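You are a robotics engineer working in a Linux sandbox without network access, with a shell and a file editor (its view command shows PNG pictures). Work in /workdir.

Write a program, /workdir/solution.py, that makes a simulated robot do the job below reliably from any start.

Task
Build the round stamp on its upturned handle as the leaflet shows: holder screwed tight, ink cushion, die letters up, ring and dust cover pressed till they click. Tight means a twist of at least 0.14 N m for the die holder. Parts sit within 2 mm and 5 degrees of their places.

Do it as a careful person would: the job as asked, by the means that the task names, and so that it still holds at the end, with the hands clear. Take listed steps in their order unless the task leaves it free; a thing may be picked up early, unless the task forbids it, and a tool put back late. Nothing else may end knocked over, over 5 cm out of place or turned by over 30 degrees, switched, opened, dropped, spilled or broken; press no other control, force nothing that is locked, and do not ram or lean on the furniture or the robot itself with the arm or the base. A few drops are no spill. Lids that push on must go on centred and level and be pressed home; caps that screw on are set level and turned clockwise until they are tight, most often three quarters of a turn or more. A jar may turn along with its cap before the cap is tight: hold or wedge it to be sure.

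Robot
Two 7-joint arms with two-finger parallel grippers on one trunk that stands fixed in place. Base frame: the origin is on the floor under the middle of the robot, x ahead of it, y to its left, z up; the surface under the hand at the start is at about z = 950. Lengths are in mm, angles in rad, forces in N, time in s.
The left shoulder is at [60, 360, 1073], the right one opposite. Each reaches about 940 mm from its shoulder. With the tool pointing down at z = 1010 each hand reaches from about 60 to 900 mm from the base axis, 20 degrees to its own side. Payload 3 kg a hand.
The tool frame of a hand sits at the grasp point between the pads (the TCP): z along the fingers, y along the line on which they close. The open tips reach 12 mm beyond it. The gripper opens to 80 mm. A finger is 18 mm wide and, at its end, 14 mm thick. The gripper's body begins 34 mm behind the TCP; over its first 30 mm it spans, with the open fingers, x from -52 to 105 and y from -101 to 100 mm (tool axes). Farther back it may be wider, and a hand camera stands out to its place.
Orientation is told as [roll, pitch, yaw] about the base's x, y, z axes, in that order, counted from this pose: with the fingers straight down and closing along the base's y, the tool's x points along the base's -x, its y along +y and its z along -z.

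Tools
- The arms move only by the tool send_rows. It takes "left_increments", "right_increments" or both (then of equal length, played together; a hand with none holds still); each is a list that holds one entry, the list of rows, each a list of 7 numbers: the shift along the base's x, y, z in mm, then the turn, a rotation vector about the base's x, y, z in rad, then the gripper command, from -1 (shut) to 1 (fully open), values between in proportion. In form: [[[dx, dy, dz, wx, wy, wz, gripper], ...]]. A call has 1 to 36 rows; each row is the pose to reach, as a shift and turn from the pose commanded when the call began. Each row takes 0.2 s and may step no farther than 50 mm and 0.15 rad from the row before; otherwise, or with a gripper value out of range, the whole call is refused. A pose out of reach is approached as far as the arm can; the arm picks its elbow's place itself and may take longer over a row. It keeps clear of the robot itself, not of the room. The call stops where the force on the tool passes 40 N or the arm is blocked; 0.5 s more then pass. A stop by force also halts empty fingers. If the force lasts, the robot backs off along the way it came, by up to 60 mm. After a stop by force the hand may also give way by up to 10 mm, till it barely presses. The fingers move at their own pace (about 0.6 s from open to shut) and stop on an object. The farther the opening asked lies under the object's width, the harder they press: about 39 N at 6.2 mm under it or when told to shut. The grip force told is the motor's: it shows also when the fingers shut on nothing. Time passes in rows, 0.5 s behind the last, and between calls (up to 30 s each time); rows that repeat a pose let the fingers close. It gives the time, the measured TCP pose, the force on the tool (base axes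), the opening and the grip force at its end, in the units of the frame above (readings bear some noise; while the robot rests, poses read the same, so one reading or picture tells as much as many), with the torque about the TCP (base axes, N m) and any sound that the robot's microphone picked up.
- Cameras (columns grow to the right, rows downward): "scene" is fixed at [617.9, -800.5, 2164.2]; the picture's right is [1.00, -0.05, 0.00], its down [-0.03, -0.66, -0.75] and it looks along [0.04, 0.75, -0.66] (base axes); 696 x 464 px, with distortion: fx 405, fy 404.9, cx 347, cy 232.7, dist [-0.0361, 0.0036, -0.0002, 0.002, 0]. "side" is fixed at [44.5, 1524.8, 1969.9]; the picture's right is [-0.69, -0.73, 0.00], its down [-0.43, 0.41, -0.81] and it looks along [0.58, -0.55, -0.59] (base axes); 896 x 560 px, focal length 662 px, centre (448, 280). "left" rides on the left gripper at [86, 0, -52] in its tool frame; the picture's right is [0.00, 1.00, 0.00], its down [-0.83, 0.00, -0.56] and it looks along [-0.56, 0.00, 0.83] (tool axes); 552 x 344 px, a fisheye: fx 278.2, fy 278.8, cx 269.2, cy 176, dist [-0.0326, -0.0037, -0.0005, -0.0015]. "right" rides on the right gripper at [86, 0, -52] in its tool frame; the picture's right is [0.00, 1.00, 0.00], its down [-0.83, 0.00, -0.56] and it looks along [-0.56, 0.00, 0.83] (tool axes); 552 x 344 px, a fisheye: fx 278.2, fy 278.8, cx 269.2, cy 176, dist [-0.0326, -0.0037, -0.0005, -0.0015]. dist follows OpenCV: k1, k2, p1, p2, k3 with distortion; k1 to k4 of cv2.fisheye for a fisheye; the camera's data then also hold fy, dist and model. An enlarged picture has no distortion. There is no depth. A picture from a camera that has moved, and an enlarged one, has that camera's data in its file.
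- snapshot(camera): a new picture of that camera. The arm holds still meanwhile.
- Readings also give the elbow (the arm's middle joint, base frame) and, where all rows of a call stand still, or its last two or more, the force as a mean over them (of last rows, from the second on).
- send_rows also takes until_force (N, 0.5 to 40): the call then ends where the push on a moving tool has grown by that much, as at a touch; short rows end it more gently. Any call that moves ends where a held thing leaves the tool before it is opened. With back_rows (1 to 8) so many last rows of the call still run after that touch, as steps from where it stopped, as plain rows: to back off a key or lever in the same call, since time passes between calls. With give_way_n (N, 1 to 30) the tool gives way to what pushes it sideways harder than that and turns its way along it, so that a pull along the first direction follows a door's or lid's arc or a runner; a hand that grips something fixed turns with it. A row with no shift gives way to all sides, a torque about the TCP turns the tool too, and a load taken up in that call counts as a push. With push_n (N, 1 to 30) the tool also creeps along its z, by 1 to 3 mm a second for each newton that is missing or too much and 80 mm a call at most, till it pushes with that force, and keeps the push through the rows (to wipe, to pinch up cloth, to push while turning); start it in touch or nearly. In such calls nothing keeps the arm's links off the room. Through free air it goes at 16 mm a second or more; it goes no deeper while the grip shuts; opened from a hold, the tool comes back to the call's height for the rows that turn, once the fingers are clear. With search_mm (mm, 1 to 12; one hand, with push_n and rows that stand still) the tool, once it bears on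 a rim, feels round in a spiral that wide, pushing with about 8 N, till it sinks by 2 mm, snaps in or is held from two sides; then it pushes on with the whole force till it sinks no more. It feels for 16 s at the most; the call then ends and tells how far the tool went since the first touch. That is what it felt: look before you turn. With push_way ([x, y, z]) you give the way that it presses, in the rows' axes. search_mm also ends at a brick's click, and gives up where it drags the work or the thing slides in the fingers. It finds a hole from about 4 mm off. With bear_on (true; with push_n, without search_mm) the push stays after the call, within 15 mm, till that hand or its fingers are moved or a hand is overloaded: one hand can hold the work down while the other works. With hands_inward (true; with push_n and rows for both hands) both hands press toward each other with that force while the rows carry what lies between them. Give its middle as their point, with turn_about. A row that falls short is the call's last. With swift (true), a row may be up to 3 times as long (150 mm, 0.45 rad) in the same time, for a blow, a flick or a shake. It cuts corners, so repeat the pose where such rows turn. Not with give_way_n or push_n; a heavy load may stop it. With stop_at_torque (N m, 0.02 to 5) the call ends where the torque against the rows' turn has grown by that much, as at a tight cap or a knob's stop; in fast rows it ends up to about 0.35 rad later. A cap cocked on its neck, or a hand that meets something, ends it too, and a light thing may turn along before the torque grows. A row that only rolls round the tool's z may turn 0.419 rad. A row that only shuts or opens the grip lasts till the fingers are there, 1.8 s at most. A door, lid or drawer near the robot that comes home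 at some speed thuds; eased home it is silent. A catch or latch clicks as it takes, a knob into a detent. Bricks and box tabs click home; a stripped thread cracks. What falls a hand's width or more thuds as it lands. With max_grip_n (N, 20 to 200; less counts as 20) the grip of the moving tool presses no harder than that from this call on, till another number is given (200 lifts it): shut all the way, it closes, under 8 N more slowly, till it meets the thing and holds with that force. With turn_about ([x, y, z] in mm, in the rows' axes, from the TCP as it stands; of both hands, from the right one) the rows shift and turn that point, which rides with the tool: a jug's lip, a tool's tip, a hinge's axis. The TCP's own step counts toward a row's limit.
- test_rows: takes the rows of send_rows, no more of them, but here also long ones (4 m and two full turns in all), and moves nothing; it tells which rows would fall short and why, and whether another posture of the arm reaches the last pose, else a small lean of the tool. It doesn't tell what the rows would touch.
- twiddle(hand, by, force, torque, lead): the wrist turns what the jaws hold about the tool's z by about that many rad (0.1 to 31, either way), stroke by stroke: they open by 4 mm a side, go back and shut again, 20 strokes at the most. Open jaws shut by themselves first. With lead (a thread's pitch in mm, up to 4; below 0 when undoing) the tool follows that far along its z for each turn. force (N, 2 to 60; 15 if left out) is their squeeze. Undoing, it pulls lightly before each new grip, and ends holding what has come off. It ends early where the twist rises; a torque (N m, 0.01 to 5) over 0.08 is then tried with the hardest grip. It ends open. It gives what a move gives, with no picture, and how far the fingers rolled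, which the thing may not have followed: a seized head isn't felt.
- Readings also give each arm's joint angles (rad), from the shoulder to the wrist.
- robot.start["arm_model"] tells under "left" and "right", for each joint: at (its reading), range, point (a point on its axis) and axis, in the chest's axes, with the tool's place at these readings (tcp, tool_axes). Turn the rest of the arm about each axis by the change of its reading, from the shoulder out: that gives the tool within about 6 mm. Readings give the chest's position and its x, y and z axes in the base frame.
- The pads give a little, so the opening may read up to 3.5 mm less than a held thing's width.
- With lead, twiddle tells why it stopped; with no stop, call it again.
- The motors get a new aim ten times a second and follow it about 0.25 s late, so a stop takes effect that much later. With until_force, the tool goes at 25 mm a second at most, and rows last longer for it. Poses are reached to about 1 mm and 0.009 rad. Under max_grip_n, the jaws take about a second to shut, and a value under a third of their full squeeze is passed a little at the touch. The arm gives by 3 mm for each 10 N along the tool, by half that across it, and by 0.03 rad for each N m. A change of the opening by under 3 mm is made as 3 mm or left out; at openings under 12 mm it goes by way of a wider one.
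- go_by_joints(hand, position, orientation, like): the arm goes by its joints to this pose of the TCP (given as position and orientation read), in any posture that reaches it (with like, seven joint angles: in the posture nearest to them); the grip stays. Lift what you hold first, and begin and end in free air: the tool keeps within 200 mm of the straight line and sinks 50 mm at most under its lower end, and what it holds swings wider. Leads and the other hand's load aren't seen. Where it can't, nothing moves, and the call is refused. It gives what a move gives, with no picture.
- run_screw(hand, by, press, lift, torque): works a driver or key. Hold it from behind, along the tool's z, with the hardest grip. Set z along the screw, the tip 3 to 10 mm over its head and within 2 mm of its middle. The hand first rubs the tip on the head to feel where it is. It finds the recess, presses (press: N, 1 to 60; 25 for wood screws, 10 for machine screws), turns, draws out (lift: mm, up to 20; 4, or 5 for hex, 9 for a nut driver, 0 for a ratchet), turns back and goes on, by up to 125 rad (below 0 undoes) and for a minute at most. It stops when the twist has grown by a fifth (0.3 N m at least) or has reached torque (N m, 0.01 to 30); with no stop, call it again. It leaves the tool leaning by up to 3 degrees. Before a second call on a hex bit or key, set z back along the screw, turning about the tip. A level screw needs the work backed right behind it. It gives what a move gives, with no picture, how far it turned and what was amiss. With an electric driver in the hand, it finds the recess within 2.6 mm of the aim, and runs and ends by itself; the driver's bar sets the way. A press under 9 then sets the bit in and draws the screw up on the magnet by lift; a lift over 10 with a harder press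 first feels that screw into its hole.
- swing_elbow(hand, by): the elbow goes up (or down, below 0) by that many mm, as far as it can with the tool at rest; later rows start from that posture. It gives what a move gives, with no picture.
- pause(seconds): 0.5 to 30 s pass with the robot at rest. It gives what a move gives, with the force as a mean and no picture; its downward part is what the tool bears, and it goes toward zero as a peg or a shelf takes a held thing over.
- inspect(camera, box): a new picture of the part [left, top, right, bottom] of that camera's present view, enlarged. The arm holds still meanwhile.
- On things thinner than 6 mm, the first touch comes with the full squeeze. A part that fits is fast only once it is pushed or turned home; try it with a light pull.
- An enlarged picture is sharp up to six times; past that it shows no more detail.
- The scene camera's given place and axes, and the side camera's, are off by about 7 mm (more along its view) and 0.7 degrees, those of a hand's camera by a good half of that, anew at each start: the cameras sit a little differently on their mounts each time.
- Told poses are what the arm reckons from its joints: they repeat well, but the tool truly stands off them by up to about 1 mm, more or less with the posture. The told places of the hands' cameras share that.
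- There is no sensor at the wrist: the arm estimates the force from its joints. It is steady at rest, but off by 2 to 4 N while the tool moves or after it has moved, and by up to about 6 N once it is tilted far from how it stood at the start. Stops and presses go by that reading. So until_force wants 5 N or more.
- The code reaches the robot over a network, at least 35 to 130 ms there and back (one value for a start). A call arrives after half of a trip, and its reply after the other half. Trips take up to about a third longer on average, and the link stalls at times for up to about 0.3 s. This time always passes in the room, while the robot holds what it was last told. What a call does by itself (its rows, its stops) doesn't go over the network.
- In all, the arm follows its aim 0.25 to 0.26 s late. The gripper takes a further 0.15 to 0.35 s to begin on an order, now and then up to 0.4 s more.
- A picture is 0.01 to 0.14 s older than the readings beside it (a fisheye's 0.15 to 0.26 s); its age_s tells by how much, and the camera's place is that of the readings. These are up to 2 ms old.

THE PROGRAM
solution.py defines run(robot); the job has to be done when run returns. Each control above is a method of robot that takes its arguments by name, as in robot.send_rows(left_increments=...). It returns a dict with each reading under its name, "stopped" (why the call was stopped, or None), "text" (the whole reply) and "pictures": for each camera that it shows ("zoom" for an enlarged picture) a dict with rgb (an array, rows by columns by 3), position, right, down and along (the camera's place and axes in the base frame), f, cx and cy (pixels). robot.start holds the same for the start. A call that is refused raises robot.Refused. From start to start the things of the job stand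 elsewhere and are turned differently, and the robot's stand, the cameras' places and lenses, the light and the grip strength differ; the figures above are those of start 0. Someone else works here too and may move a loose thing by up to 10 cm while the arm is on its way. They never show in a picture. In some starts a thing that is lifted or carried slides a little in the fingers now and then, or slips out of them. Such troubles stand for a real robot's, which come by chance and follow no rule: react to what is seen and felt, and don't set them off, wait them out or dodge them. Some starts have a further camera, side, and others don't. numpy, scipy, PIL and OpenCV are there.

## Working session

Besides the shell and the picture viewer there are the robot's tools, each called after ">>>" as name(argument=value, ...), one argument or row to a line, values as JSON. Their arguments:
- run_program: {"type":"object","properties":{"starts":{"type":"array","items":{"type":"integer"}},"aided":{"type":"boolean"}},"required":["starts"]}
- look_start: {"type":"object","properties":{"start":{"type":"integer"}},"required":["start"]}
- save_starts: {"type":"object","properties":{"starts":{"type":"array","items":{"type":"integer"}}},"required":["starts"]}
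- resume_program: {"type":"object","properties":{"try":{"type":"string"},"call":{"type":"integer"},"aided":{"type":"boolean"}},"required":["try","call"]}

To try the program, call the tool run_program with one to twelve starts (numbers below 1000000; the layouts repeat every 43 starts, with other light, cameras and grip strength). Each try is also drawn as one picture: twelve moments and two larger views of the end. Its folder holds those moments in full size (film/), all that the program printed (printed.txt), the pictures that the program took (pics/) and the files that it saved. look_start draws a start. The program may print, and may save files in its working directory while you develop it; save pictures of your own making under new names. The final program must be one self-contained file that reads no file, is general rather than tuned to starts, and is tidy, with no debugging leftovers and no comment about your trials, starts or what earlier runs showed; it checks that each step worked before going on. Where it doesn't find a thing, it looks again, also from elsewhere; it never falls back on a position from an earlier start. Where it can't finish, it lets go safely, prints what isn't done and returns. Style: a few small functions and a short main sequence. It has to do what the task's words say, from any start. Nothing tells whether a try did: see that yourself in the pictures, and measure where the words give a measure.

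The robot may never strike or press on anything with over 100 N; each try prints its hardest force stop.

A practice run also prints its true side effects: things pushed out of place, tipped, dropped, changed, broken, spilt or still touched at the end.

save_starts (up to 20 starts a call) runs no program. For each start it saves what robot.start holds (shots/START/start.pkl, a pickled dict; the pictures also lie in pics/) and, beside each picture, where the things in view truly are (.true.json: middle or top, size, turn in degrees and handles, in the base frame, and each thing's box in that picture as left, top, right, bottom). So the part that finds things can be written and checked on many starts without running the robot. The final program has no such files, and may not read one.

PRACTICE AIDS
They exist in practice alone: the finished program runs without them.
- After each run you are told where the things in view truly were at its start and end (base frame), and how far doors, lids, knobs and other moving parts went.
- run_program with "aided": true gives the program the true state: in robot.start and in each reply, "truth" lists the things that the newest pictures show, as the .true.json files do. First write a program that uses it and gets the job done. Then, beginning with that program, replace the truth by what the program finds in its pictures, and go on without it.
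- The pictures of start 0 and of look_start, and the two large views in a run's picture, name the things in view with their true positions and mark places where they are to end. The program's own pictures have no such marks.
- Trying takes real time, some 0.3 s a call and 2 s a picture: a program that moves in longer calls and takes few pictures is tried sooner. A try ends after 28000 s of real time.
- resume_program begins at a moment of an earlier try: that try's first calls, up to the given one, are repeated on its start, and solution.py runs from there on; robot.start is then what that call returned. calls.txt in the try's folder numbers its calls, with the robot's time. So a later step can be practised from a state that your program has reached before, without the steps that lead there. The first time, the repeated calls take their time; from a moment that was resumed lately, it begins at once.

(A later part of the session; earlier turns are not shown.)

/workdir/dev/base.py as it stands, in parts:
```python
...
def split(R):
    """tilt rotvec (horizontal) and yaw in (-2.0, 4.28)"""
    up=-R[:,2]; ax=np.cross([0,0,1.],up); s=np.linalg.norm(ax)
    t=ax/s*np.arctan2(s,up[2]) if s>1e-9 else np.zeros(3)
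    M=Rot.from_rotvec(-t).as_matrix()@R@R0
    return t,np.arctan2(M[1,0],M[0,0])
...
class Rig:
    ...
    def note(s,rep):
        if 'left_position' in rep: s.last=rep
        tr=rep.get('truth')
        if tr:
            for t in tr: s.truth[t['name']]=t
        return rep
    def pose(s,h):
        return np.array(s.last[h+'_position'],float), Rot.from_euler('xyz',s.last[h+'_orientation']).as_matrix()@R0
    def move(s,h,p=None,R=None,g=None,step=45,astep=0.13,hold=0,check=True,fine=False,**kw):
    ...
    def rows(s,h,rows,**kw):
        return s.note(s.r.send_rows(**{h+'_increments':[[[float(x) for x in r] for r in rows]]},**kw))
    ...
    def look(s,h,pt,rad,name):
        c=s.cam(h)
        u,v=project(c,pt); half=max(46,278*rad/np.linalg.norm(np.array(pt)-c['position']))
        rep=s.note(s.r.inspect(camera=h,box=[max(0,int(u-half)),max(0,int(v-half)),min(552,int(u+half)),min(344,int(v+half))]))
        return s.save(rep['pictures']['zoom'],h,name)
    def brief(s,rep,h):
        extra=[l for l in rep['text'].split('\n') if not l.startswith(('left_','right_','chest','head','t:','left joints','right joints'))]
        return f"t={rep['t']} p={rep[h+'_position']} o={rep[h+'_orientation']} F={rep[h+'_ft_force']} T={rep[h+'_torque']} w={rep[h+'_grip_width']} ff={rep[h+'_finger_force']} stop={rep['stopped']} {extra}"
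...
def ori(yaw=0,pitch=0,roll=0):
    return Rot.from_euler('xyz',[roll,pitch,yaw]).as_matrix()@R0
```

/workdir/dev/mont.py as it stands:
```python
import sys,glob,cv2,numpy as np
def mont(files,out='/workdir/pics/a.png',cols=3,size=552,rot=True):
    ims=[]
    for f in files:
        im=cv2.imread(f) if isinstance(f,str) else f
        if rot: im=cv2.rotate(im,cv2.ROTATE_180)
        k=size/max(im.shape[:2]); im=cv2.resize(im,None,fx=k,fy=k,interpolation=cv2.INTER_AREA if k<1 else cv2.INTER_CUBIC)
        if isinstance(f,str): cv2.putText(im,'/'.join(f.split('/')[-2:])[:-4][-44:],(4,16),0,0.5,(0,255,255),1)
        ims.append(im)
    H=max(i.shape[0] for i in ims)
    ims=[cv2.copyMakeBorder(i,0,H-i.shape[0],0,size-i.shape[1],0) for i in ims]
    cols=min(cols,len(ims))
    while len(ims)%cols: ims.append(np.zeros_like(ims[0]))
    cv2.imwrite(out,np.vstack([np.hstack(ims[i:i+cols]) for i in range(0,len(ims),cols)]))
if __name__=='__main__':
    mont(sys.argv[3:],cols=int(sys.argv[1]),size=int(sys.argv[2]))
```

```bash
cd /workdir; d=runs/013_start37; grep -v "^left\|^right_[ej]\|^chest" $d/printed.txt | head -40 | cut -c1-260; python3 dev/mont.py 5 390 $d/0*.png
```

```text
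t: 191.7
right_position: [330.3, -59.6, 1033.9]
right_orientation: [-0.002, 0.0, 1.393]
right_ft_force: [2.7, -0.9, 1.4]
right_mean force: [2.7, -1.0, 1.39]
right_torque: [0.06, 0.32, -0.08]
right_grip_width: 42.9
right_finger_force: 36.3
  free [-0.07, -0.06, -0.06, -0.07]
  pushed t=203.1 p=[330.5, -59.3, 1033.8] o=[-0.002, -0.002, 1.393] F=[0.6, -3.6, 14.7] T=[-0.04, 0.45, -0.06] w=42.9 ff=36.3 stop=None [] [-0.06, -0.06, -0.06, -0.06]
turn15 t=217.7 p=[331.2, -59.9, 1033.2] o=[0.004, 0.0, -1.004] F=[0.8, -1.0, 13.8] T=[-0.26, 0.31, 0.04] w=42.9 ff=35.1 stop=None [] None [330.0, -59.0, 982.0] 118.0 [330.0, -59.0, 1018.0] 141.0 rel 23.0
  loaded [0.04, 0.04, 0.04, 0.04] [0.7, -0.5, 13.6]
  free [0.03, 0.02, 0.02, 0.02]
  pushed t=248.4 p=[330.2, -60.4, 1033.0] o=[-0.002, -0.005, 1.396] F=[0.8, -2.1, 14.1] T=[0.08, 0.4, 0.07] w=42.8 ff=35.9 stop=None [] [0.06, 0.06, 0.05, 0.05]
turn15 t=263.0 p=[330.9, -59.3, 1032.2] o=[0.003, -0.002, -1.004] F=[2.7, 0.1, 14.5] T=[-0.14, 0.15, 0.12] w=42.8 ff=35.6 stop=None [] None [332.0, -61.0, 982.0] 109.0 [332.0, -61.0, 1018.0] 3.0 rel 254.0
  loaded [0.14, 0.14, 0.14, 0.14] [1.3, -0.3, 14.4]
  free [-0.02, -0.02, 0.0, -0.01]
  pushed t=293.5 p=[330.7, -60.2, 1032.2] o=[0.0, -0.002, 1.4] F=[-1.1, -5.6, 15.9] T=[0.0, 0.48, 0.0] w=42.8 ff=35.5 stop=None [] [0.0, 0.0, 0.0, -0.01]
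turn15 t=308.1 p=[331.1, -58.7, 1031.5] o=[0.003, -0.004, -0.998] F=[2.2, -2.3, 15.1] T=[0.14, 0.19, 0.03] w=42.8 ff=35.6 stop=None [] None [331.0, -59.0, 982.0] 109.0 [331.0, -59.0, 1017.0] -133.0 rel 118.0
  loaded [0.04, 0.04, 0.04, 0.03] [2.5, -1.8, 13.6]
  free [0.0, 0.0, -0.01, -0.01]
  pushed t=338.8 p=[330.3, -60.3, 1031.2] o=[0.0, -0.005, 1.396] F=[1.4, -4.2, 15.7] T=[0.04, 0.48, -0.04] w=42.6 ff=36.7 stop=None [] [-0.05, -0.05, -0.06, -0.07]
turn15 t=353.5 p=[331.1, -58.6, 1030.8] o=[0.005, 0.0, -1.004] F=[1.5, 0.1, 16.9] T=[0.01, 0.19, 0.08] w=42.6 ff=36.1 stop=None [] None [332.0, -60.0, 982.0] 107.0 [332.0, -60.0, 1017.0] 92.0 rel 345.0
  loaded [0.06, 0.05, 0.06, 0.05] [1.1, 0.3, 16.5]
  free [-0.1, -0.09, -0.09, -0.08]
  pushed t=383.6 p=[330.0, -59.6, 1031.0] o=[-0.003, -0.007, 1.4] F=[-0.7, -5.1, 24.8] T=[-0.14, 0.62, -0.06] w=42.6 ff=36.0 stop=None [] [-0.06, -0.06, -0.07, -0.07]
turn25 t=398.2 p=[330.9, -57.7, 1030.0] o=[0.005, 0.002, -1.002] F=[-0.5, 0.0, 26.0] T=[-0.06, 0.16, 0.1] w=42.6 ff=36.1 stop=None [] None [331.0, -58.0, 982.0] 107.0 [331.0, -58.0, 1016.0] -45.0 rel 208.0
  loaded [0.1, 0.1, 0.1, 0.1] [0.2, -0.9, 25.9]
Traceback (most recent call last):
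  File "solution.py", line 22, in run
    g.move(h,g=0.45,hold=3,check=False); g.move(h,at(S,z),ori(1.4),fine=True); rep=g.move(h,g=-1,hold=4)
                                         ~~~~~~^^^^^^^^^^^^^^^^^^^^^^^^^^^^^^
  File "/workdir/dev/base.py", line 37, in move
    if np.linalg.norm(q-p)>8 or Rot.from_matrix(Q@R.T).magnitude()>0.06: raise RuntimeError('short '+rep['text'])
                                                                         ^^^^^^^^^^^^^^^^^^^^^^^^^^^^^^^^^^^^^^^^
RuntimeError: short t: 414.2
```

View /workdir/pics/a.png

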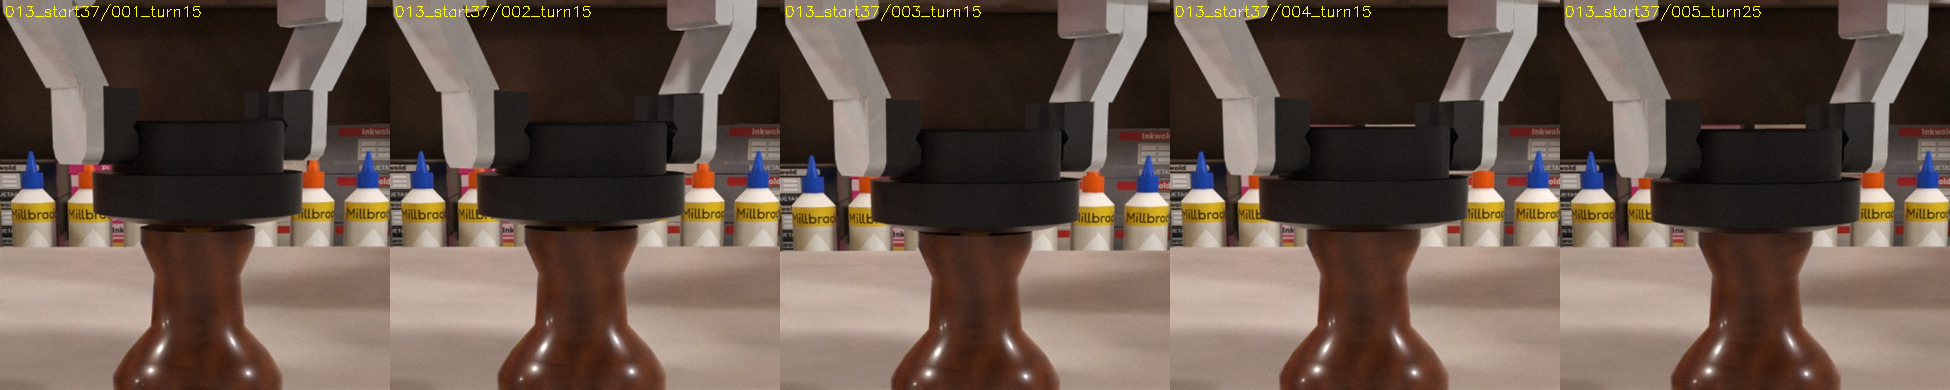

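```bash
cd /workdir; tail -8 runs/013_start37/calls.txt; cat > solution.py <<'E'
import sys; sys.path.insert(0,'/workdir/dev')
from base import *
def run(robot):
    g=Rig(robot); h='right'
    g.note(robot.pause(seconds=0.5)); g.g={'left':1,'right':-1}
    S=np.array([331,-58.5,0.])
    def at(p,z): return np.array([p[0],p[1],z])
    def tr(tag,rep):
        g.look('left',at(S,1010),45,tag)
        a,b=[g.truth[n] for n in('stamp handle','die holder')]
        print(tag,g.brief(rep,h)[:130],(rep['stopped'] or '')[20:90],a['centre'],a['yaw'],b['centre'],b['yaw'],'rel',(b['yaw']-a['yaw'])%360, 'heard' in rep['text'])
    def unload():
        for k in range(8):
            F=g.last[h+'_ft_force'][2]
            if F<4: break
            g.rows(h,[[0,0,(F-2)*0.3,0,0,0,-1]]*2)
            print('   unload',g.brief(g.last,h)[:100])
    for push in (15,25,30):
        unload(); z=g.pose(h)[0][2]
        g.move(h,g=0.45,hold=3,check=False); g.move(h,at(S,1034),ori(1.4),fine=True); rep=g.move(h,g=-1,hold=4)
        rep=g.rows(h,[[0,0,0,0,0,0,-1]]*8,push_n=push); tr('pushed',rep)
        for k in range(5):
            rep=g.rows(h,[[0,0,0,0,0,-0.06*(i+1),-1] for i in range(6)],push_n=push)
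            tr(f'turn{push}',rep)
E
```

```text
175 398.2 s send_rows
176 398.3 s inspect
177 399.4 s pause
178 400.4 s pause
179 404.0 s pause
180 407.6 s pause
181 409.9 s send_rows
182 414.2 s send_rows
```

>>> resume_program(
  try="runs/013_start37",
  call=178,
  aided=true,
)

```text
start 37: the program ran to its end; ended at 470 s after 57 calls; force stops 0; side effects: rs holder is still touched; picture: runs/014_start37/film.png
truly, at the start (base frame, mm): stamp handle middle [589.0, 132.0, 982.0], turned -75.0 degrees; ink cushion middle [585.0, -83.0, 973.0], turned -91.0 degrees; rubber die middle [584.0, -163.0, 974.0], turned -91.0 degrees; die holder middle [583.0, 17.0, 971.0], turned 80.0 degrees; retaining ring middle [665.0, -11.0, 966.0], turned -142.0 degrees; dust cover middle [692.0, -133.0, 968.0], turned 26.0 degrees; round stamp leaflet middle [670.0, 393.0, 1083.0], turned -93.0 degrees; invoice book middle [478.0, 200.0, 954.0], turned -90.0 degrees; copia fiel stamp middle [458.0, -100.0, 980.0], turned -90.0 degrees; ink pad middle [470.0, -230.0, 957.0], turned -90.0 degrees; pagado stamp middle [458.0, 0.0, 980.0], turned -90.0 degrees; red jar lid middle [915.0, 184.0, 1124.0], turned -90.0 degrees; order book middle [478.0, 400.0, 954.0], turned -90.0 degrees; highlighter middle [887.0, 174.0, 1051.0], turned 19.0 degrees; stamp parts board middle [625.0, -84.0, 960.0], turned -91.0 degrees; highlighter middle [895.0, 206.0, 1038.0], turned -48.0 degrees
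truly, at the end (base frame, mm): stamp handle middle [332.0, -56.0, 982.0], turned -151.0 degrees; ink cushion middle [585.0, -83.0, 973.0], turned -91.0 degrees; rubber die middle [584.0, -163.0, 974.0], turned -91.0 degrees; die holder middle [332.0, -56.0, 1016.0], turned 11.0 degrees; retaining ring middle [665.0, -11.0, 966.0], turned -142.0 degrees; dust cover middle [692.0, -133.0, 968.0], turned 26.0 degrees; copia fiel stamp middle [458.0, -100.0, 980.0], turned -90.0 degrees; pagado stamp middle [458.0, 0.0, 980.0], turned -90.0 degrees; invoice book middle [478.0, 200.0, 954.0], turned -90.0 degrees; ink pad middle [470.0, -230.0, 957.0], turned -90.0 degrees; stamp parts board middle [625.0, -84.0, 960.0], turned -91.0 degrees; order book middle [478.0, 400.0, 954.0], turned -90.0 degrees; round stamp leaflet middle [670.0, 393.0, 1083.0], turned -93.0 degrees
p=None []  [333.0, -56.0, 982.0] 23.0 [333.0, -56.0, 1016.0] -168.0 rel 169.0 False
turn25 t=441.4 p=[332.5, -56.3, 1033.4] o=[-0.003, -0.015, 0.679] F=[1.5, -0.9, 25.8] T=[0.03, 0.33, 0.19] w=42.9 ff=35.8 stop=None []  [333.0, -56.0, 982.0] 6.0 [333.0, -56.0, 1016.0] 171.0 rel 165.0 False
turn25 t=443.4 p=[332.2, -55.8, 1032.9] o=[0.002, -0.012, 0.316] F=[0.3, 1.4, 24.4] T=[0.04, 0.32, 0.01] w=42.9 ff=36.2 stop=None []  [333.0, -56.0, 982.0] -15.0 [333.0, -56.0, 1016.0] 151.0 rel 166.0 False
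turn25 t=445.3 p=[332.5, -56.6, 1032.8] o=[0.005, -0.012, -0.04] F=[-0.1, -2.6, 24.6] T=[-0.02, 0.23, 0.17] w=42.9 ff=35.8 stop=None []  [333.0, -57.0, 982.0] -35.0 [333.0, -57.0, 1016.0] 130.0 rel 165.0 False
turn25 t=447.1 p=[332.6, -56.8, 1032.6] o=[0.007, -0.009, -0.401] F=[3.0, -1.5, 24.4] T=[-0.1, 0.22, 0.1] w=42.9 ff=35.9 stop=None []  [333.0, -57.0, 982.0] -56.0 [333.0, -57.0, 1016.0] 110.0 rel 166.0 False
   unload t=448.2 p=[332.6, -56.9, 1032.6] o=[0.007, -0.007, -0.405] F=[3.2, 0.1, 11.2] T=[0.03, 0.14, 0.0] w=
   unload t=449.2 p=[331.8, -57.8, 1032.7] o=[0.005, -0.005, -0.405] F=[2.5, -0.9, 5.3] T=[0.17, 0.23, 0.03] w
   unload t=450.1 p=[331.4, -58.2, 1032.7] o=[0.005, -0.003, -0.407] F=[2.4, -0.9, 3.7] T=[0.15, 0.23, 0.02] w
pushed t=460.3 p=[331.9, -57.8, 1033.6] o=[-0.011, -0.007, 1.394] F=[-4.2, -5.4, 29.4] T=[-0.15, 0.19, 0.11] w=42.8 ff=36.0 stop=None []  [332.0, -58.0, 982.0] -55.0 [332.0, -58.0, 1016.0] 110.0 rel 165.0 False
turn30 t=462.1 p=[332.7, -56.1, 1032.1] o=[-0.007, -0.014, 1.046] F=[1.4, -0.4, 28.7] T=[-0.2, 0.34, 0.32] w=42.6 ff=35.7 stop=None []  [332.0, -57.0, 982.0] -71.0 [332.0, -57.0, 1016.0] 93.0 rel 164.0 False
turn30 t=464.0 p=[333.0, -55.8, 1031.8] o=[-0.003, -0.013, 0.684] F=[2.0, -2.1, 29.1] T=[-0.12, 0.37, 0.14] w=42.6 ff=35.3 stop=None []  [332.0, -56.0, 982.0] -91.0 [332.0, -56.0, 1016.0] 72.0 rel 163.0 False
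turn30 t=465.9 p=[332.9, -55.5, 1031.5] o=[0.0, -0.012, 0.326] F=[1.1, -3.5, 29.5] T=[0.07, 0.26, 0.28] w=42.6 ff=35.7 stop=None []  [332.0, -56.0, 982.0] -110.0 [332.0, -56.0, 1016.0] 52.0 rel 162.0 False
turn30 t=467.7 p=[333.1, -55.7, 1031.1] o=[0.007, -0.012, -0.033] F=[2.2, -0.4, 29.4] T=[0.08, 0.21, 0.1] w=42.6 ff=35.5 stop=None []  [332.0, -56.0, 982.0] -130.0 [332.0, -56.0, 1016.0] 32.0 rel 162.0 False
turn30 t=469.6 p=[333.1, -56.5, 1030.8] o=[0.01, -0.005, -0.396] F=[1.4, -1.2, 28.4] T=[-0.26, 0.31, 0.24] w=42.6 ff=35.1 stop=None []  [332.0, -56.0, 982.0] -151.0 [332.0, -56.0, 1016.0] 11.0 rel 162.0 False
```

```bash
cd /workdir; d=$(ls -d runs/* | tail -1); cut -c1-260 $d/printed.txt | head -12
```

```text
   unload t=402.5 p=[330.5, -59.2, 1030.2] o=[0.006, 0.0, -1.002] F=[1.8, 0.0, 10.5] T=[0.14, 0.26, 0.07] w=42
   unload t=403.4 p=[330.4, -59.3, 1030.3] o=[0.004, 0.0, -1.002] F=[1.6, -1.7, 6.4] T=[0.14, 0.2, 0.07] w=42.
   unload t=404.4 p=[329.6, -60.2, 1030.4] o=[-0.002, 0.0, -1.002] F=[0.9, -1.5, 2.8] T=[0.05, 0.19, 0.04] w=4
pushed t=415.7 p=[331.1, -58.5, 1034.4] o=[0.002, 0.0, 1.402] F=[-1.6, -2.1, 13.6] T=[-0.17, 0.23, -0.02] w=42.6 ff=36.2 stop=None []  [331.0, -61.0, 982.0] 108.0 [331.0, -61.0, 1016.0] -44.0 rel 208.0 False
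turn15 t=417.5 p=[331.8, -58.8, 1033.9] o=[0.002, -0.004, 1.039] F=[-0.8, -1.6, 15.8] T=[-0.17, 0.2, 0.09] w=42.6 ff=35.9 stop=None []  [331.0, -61.0, 982.0] 107.0 [331.0, -61.0, 1016.0] -65.0 rel 188.0 False
turn15 t=419.4 p=[331.6, -57.6, 1034.1] o=[0.005, -0.009, 0.681] F=[0.6, 1.9, 16.1] T=[-0.18, 0.25, 0.11] w=42.6 ff=36.0 stop=None []  [330.0, -59.0, 982.0] 99.0 [330.0, -59.0, 1016.0] -86.0 rel 175.0 False
turn15 t=421.2 p=[331.2, -57.5, 1034.0] o=[0.004, -0.004, 0.321] F=[1.0, -0.2, 14.6] T=[-0.05, 0.35, 0.11] w=42.6 ff=35.8 stop=None []  [329.0, -58.0, 982.0] 80.0 [329.0, -58.0, 1016.0] -106.0 rel 174.0 False
turn15 t=423.1 p=[331.7, -58.0, 1034.0] o=[0.007, -0.007, -0.042] F=[1.9, -0.1, 14.1] T=[-0.24, 0.32, 0.06] w=42.6 ff=36.2 stop=None []  [329.0, -58.0, 982.0] 60.0 [329.0, -58.0, 1016.0] -127.0 rel 173.0 False
turn15 t=424.9 p=[332.1, -58.3, 1033.9] o=[0.007, 0.0, -0.4] F=[3.7, -1.6, 12.5] T=[-0.29, 0.42, 0.09] w=42.6 ff=35.8 stop=None []  [330.0, -58.0, 982.0] 39.0 [330.0, -58.0, 1016.0] -147.0 rel 174.0 False
   unload t=426.0 p=[331.8, -58.3, 1033.9] o=[0.007, 0.0, -0.402] F=[3.3, -0.2, 7.4] T=[-0.17, 0.59, 0.02] w=4
   unload t=427.0 p=[331.7, -58.5, 1034.0] o=[0.009, 0.0, -0.402] F=[3.7, -0.4, 3.3] T=[-0.11, 0.52, 0.01] w=4
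pushed t=437.7 p=[331.5, -57.7, 1033.7] o=[-0.011, -0.012, 1.396] F=[-1.7, -5.3, 24.8] T=[-0.07, 0.24, 0.06] w=42.9 ff=35.8 stop=None []  [331.0, -57.0, 982.0] 39.0 [331.0, -57.0, 1016.0] -148.0 rel 173.0 False
```

```bash
cd /workdir; tail -2 runs/014_start37/calls.txt; cat > solution.py <<'E'
import sys; sys.path.insert(0,'/workdir/dev')
from base import *
def run(robot):
    g=Rig(robot); h='right'
    g.note(robot.pause(seconds=0.5)); g.g={'left':1,'right':-1}
    def tr(tag,rep):
        g.look(h,g.pose(h)[0]-[0,0,30],50,tag)
        a,b=[g.truth[n] for n in('stamp handle','die holder')]
        print(tag,'Tz',rep['right_torque'][2],rep['left_torque'][2],'yaw',rep['right_orientation'][2],(rep['stopped'] or '')[30:90],a['yaw'],b['yaw'],'rel',(b['yaw']-a['yaw'])%360, [l for l in rep['text'].split('\n') if 'heard' in l])
    for k in range(8):
        F=g.last[h+'_ft_force'][2]
        if F<4: break
        g.rows(h,[[0,0,(F-2)*0.3,0,0,0,-1]]*2)
    g.move('left',[380,200,1130],ori(-np.pi/2,-0.9))
    g.move(h,[380,-80,1031+140],ori(1.5),step=20,fine=True)
    for thr in (0.05,0.08,0.12,0.16):
        o=[]
        for k in range(4):
            rep=g.rows(h,[[0,0,0,0,0,-0.03*(i+1),-1] for i in range(20)],stop_at_torque=thr)
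            o.append(round(1.5-rep['right_orientation'][2],2)); g.move(h,[380,-80,1171],ori(1.5))
        print('free',thr,o)
    g.move(h,[380,-80,1171],ori(1.5),fine=True)
    R=ori(-np.pi/2,-np.pi/2+0.1)
    g.move('left',[380,10,1110],R); g.look('left',[380,-80,1120],50,'pre')
    g.move('left',[380,-78,1102],R,step=15,fine=True)
    rep=g.move('left',g=-1,hold=4); print(g.brief(rep,'left')); tr('held',rep)
    for k in range(24):
        rep=g.rows(h,[[0,0,0,0,0,-0.035*(i+1),-1] for i in range(2)]); tr('step',rep)
E
```

```text
234 469.6 s send_rows
235 469.7 s inspect
```

>>> resume_program(
  try="runs/014_start37",
  call=235,
  aided=true,
)

```text
start 37: the program ran to its end; ended at 596 s after 95 calls; force stops 0; side effects: rs handle is still touched; rs holder is still touched; picture: runs/015_start37/film.png
truly, at the start (base frame, mm): stamp handle middle [589.0, 132.0, 982.0], turned -75.0 degrees; ink cushion middle [585.0, -83.0, 973.0], turned -91.0 degrees; rubber die middle [584.0, -163.0, 974.0], turned -91.0 degrees; die holder middle [583.0, 17.0, 971.0], turned 80.0 degrees; retaining ring middle [665.0, -11.0, 966.0], turned -142.0 degrees; dust cover middle [692.0, -133.0, 968.0], turned 26.0 degrees; round stamp leaflet middle [670.0, 393.0, 1083.0], turned -93.0 degrees; invoice book middle [478.0, 200.0, 954.0], turned -90.0 degrees; copia fiel stamp middle [458.0, -100.0, 980.0], turned -90.0 degrees; ink pad middle [470.0, -230.0, 957.0], turned -90.0 degrees; pagado stamp middle [458.0, 0.0, 980.0], turned -90.0 degrees; red jar lid middle [915.0, 184.0, 1124.0], turned -90.0 degrees; order book middle [478.0, 400.0, 954.0], turned -90.0 degrees; highlighter middle [887.0, 174.0, 1051.0], turned 19.0 degrees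; stamp parts board middle [625.0, -84.0, 960.0], turned -91.0 degrees; highlighter middle [895.0, 206.0, 1038.0], turned -48.0 degrees
truly, at the end (base frame, mm): stamp handle middle [379.0, -79.0, 1122.0], turned -128.0 degrees; ink cushion middle [585.0, -83.0, 973.0], turned -91.0 degrees; rubber die middle [584.0, -163.0, 974.0], turned -91.0 degrees; die holder middle [380.0, -79.0, 1156.0], turned 26.0 degrees; retaining ring middle [665.0, -11.0, 966.0], turned -142.0 degrees; dust cover middle [692.0, -133.0, 968.0], turned 26.0 degrees; copia fiel stamp middle [458.0, -100.0, 980.0], turned -90.0 degrees; pagado stamp middle [458.0, 0.0, 980.0], turned -90.0 degrees; ink pad middle [470.0, -230.0, 957.0], turned -90.0 degrees; stamp parts board middle [625.0, -84.0, 960.0], turned -91.0 degrees; invoice book middle [478.0, 200.0, 954.0], turned -90.0 degrees
free 0.05 [0.05, 0.6, 0.6, 0.04]
free 0.08 [0.03, 0.1, 0.21, 0.54]
free 0.12 [0.3, 0.6, 0.6, 0.59]
free 0.16 [0.6, 0.6, 0.6, 0.6]
t=570.1 p=[380.5, -78.0, 1102.0] o=[0.023, -1.471, -1.591] F=[-0.6, 0.2, -1.0] T=[0.35, -0.37, 0.18] w=44.6 ff=35.0 stop=None []
held Tz 0.1 0.18 yaw 1.505  -42.0 120.0 rel 162.0 []
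step Tz 0.37 -0.18 yaw 1.437  -42.0 116.0 rel 158.0 []
step Tz 0.26 -0.15 yaw 1.37  -42.0 113.0 rel 155.0 []
step Tz 0.72 -0.6 yaw 1.311  -45.0 109.0 rel 154.0 []
step Tz 0.9 -0.74 yaw 1.246  -48.0 106.0 rel 154.0 []
step Tz 1.01 -0.95 yaw 1.18  -51.0 103.0 rel 154.0 []
step Tz 0.93 -0.75 yaw 1.103  -55.0 99.0 rel 154.0 []
step Tz 0.73 -0.79 yaw 1.035  -59.0 95.0 rel 154.0 []
step Tz 0.78 -0.94 yaw 0.963  -63.0 91.0 rel 154.0 []
step Tz 1.03 -0.99 yaw 0.897  -67.0 87.0 rel 154.0 []
step Tz 0.72 -0.78 yaw 0.822  -71.0 83.0 rel 154.0 []
step Tz 0.73 -0.86 yaw 0.75  -75.0 79.0 rel 154.0 []
step Tz 0.76 -0.78 yaw 0.675  -80.0 75.0 rel 155.0 []
step Tz 0.71 -0.92 yaw 0.6  -84.0 70.0 rel 154.0 []
step Tz 0.98 -1.07 yaw 0.536  -88.0 67.0 rel 155.0 []
step Tz 0.91 -0.61 yaw 0.455  -92.0 62.0 rel 154.0 []
step Tz 0.64 -0.48 yaw 0.388  -96.0 58.0 rel 154.0 []
step Tz 0.94 -0.58 yaw 0.317  -100.0 54.0 rel 154.0 []
step Tz 0.99 -0.82 yaw 0.249  -104.0 50.0 rel 154.0 []
step Tz 0.71 -0.59 yaw 0.169  -108.0 46.0 rel 154.0 []
step Tz 0.78 -0.77 yaw 0.107  -112.0 42.0 rel 154.0 []
step Tz 0.73 -0.72 yaw 0.035  -116.0 38.0 rel 154.0 []
step Tz 0.78 -0.83 yaw -0.033  -120.0 34.0 rel 154.0 []
step Tz 1.08 -0.91 yaw -0.098  -124.0 31.0 rel 155.0 []
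step Tz 1.06 -0.92 yaw -0.173  -128.0 26.0 rel 154.0 []
```

```bash
cd /workdir; d=$(ls -d runs/* | tail -1); cut -c1-260 $d/printed.txt | head -50
```

```text
free 0.05 [0.05, 0.6, 0.6, 0.04]
free 0.08 [0.03, 0.1, 0.21, 0.54]
free 0.12 [0.3, 0.6, 0.6, 0.59]
free 0.16 [0.6, 0.6, 0.6, 0.6]
t=570.1 p=[380.5, -78.0, 1102.0] o=[0.023, -1.471, -1.591] F=[-0.6, 0.2, -1.0] T=[0.35, -0.37, 0.18] w=44.6 ff=35.0 stop=None []
held Tz 0.1 0.18 yaw 1.505  -42.0 120.0 rel 162.0 []
step Tz 0.37 -0.18 yaw 1.437  -42.0 116.0 rel 158.0 []
step Tz 0.26 -0.15 yaw 1.37  -42.0 113.0 rel 155.0 []
step Tz 0.72 -0.6 yaw 1.311  -45.0 109.0 rel 154.0 []
step Tz 0.9 -0.74 yaw 1.246  -48.0 106.0 rel 154.0 []
step Tz 1.01 -0.95 yaw 1.18  -51.0 103.0 rel 154.0 []
step Tz 0.93 -0.75 yaw 1.103  -55.0 99.0 rel 154.0 []
step Tz 0.73 -0.79 yaw 1.035  -59.0 95.0 rel 154.0 []
step Tz 0.78 -0.94 yaw 0.963  -63.0 91.0 rel 154.0 []
step Tz 1.03 -0.99 yaw 0.897  -67.0 87.0 rel 154.0 []
step Tz 0.72 -0.78 yaw 0.822  -71.0 83.0 rel 154.0 []
step Tz 0.73 -0.86 yaw 0.75  -75.0 79.0 rel 154.0 []
step Tz 0.76 -0.78 yaw 0.675  -80.0 75.0 rel 155.0 []
step Tz 0.71 -0.92 yaw 0.6  -84.0 70.0 rel 154.0 []
step Tz 0.98 -1.07 yaw 0.536  -88.0 67.0 rel 155.0 []
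step Tz 0.91 -0.61 yaw 0.455  -92.0 62.0 rel 154.0 []
step Tz 0.64 -0.48 yaw 0.388  -96.0 58.0 rel 154.0 []
step Tz 0.94 -0.58 yaw 0.317  -100.0 54.0 rel 154.0 []
step Tz 0.99 -0.82 yaw 0.249  -104.0 50.0 rel 154.0 []
step Tz 0.71 -0.59 yaw 0.169  -108.0 46.0 rel 154.0 []
step Tz 0.78 -0.77 yaw 0.107  -112.0 42.0 rel 154.0 []
step Tz 0.73 -0.72 yaw 0.035  -116.0 38.0 rel 154.0 []
step Tz 0.78 -0.83 yaw -0.033  -120.0 34.0 rel 154.0 []
step Tz 1.08 -0.91 yaw -0.098  -124.0 31.0 rel 155.0 []
step Tz 1.06 -0.92 yaw -0.173  -128.0 26.0 rel 154.0 []
```

```bash
cd /workdir; python3 - <<'E'
import cv2,numpy as np,sys,glob
sys.path.insert(0,'dev'); from mont import mont
def br(f,g=0.5): return (255*(cv2.imread(f)/255.)**g).astype(np.uint8)
fs=['runs/010_start37/003_die_holder_side.png','runs/010_start37/004_die_holder_under.png','runs/009_start45/001_die_holder_grip.png','runs/010_start37/011_rubber_die_side.png']
mont([br(f) for f in fs],cols=2,size=900)
E
```

```text
(no output)
```

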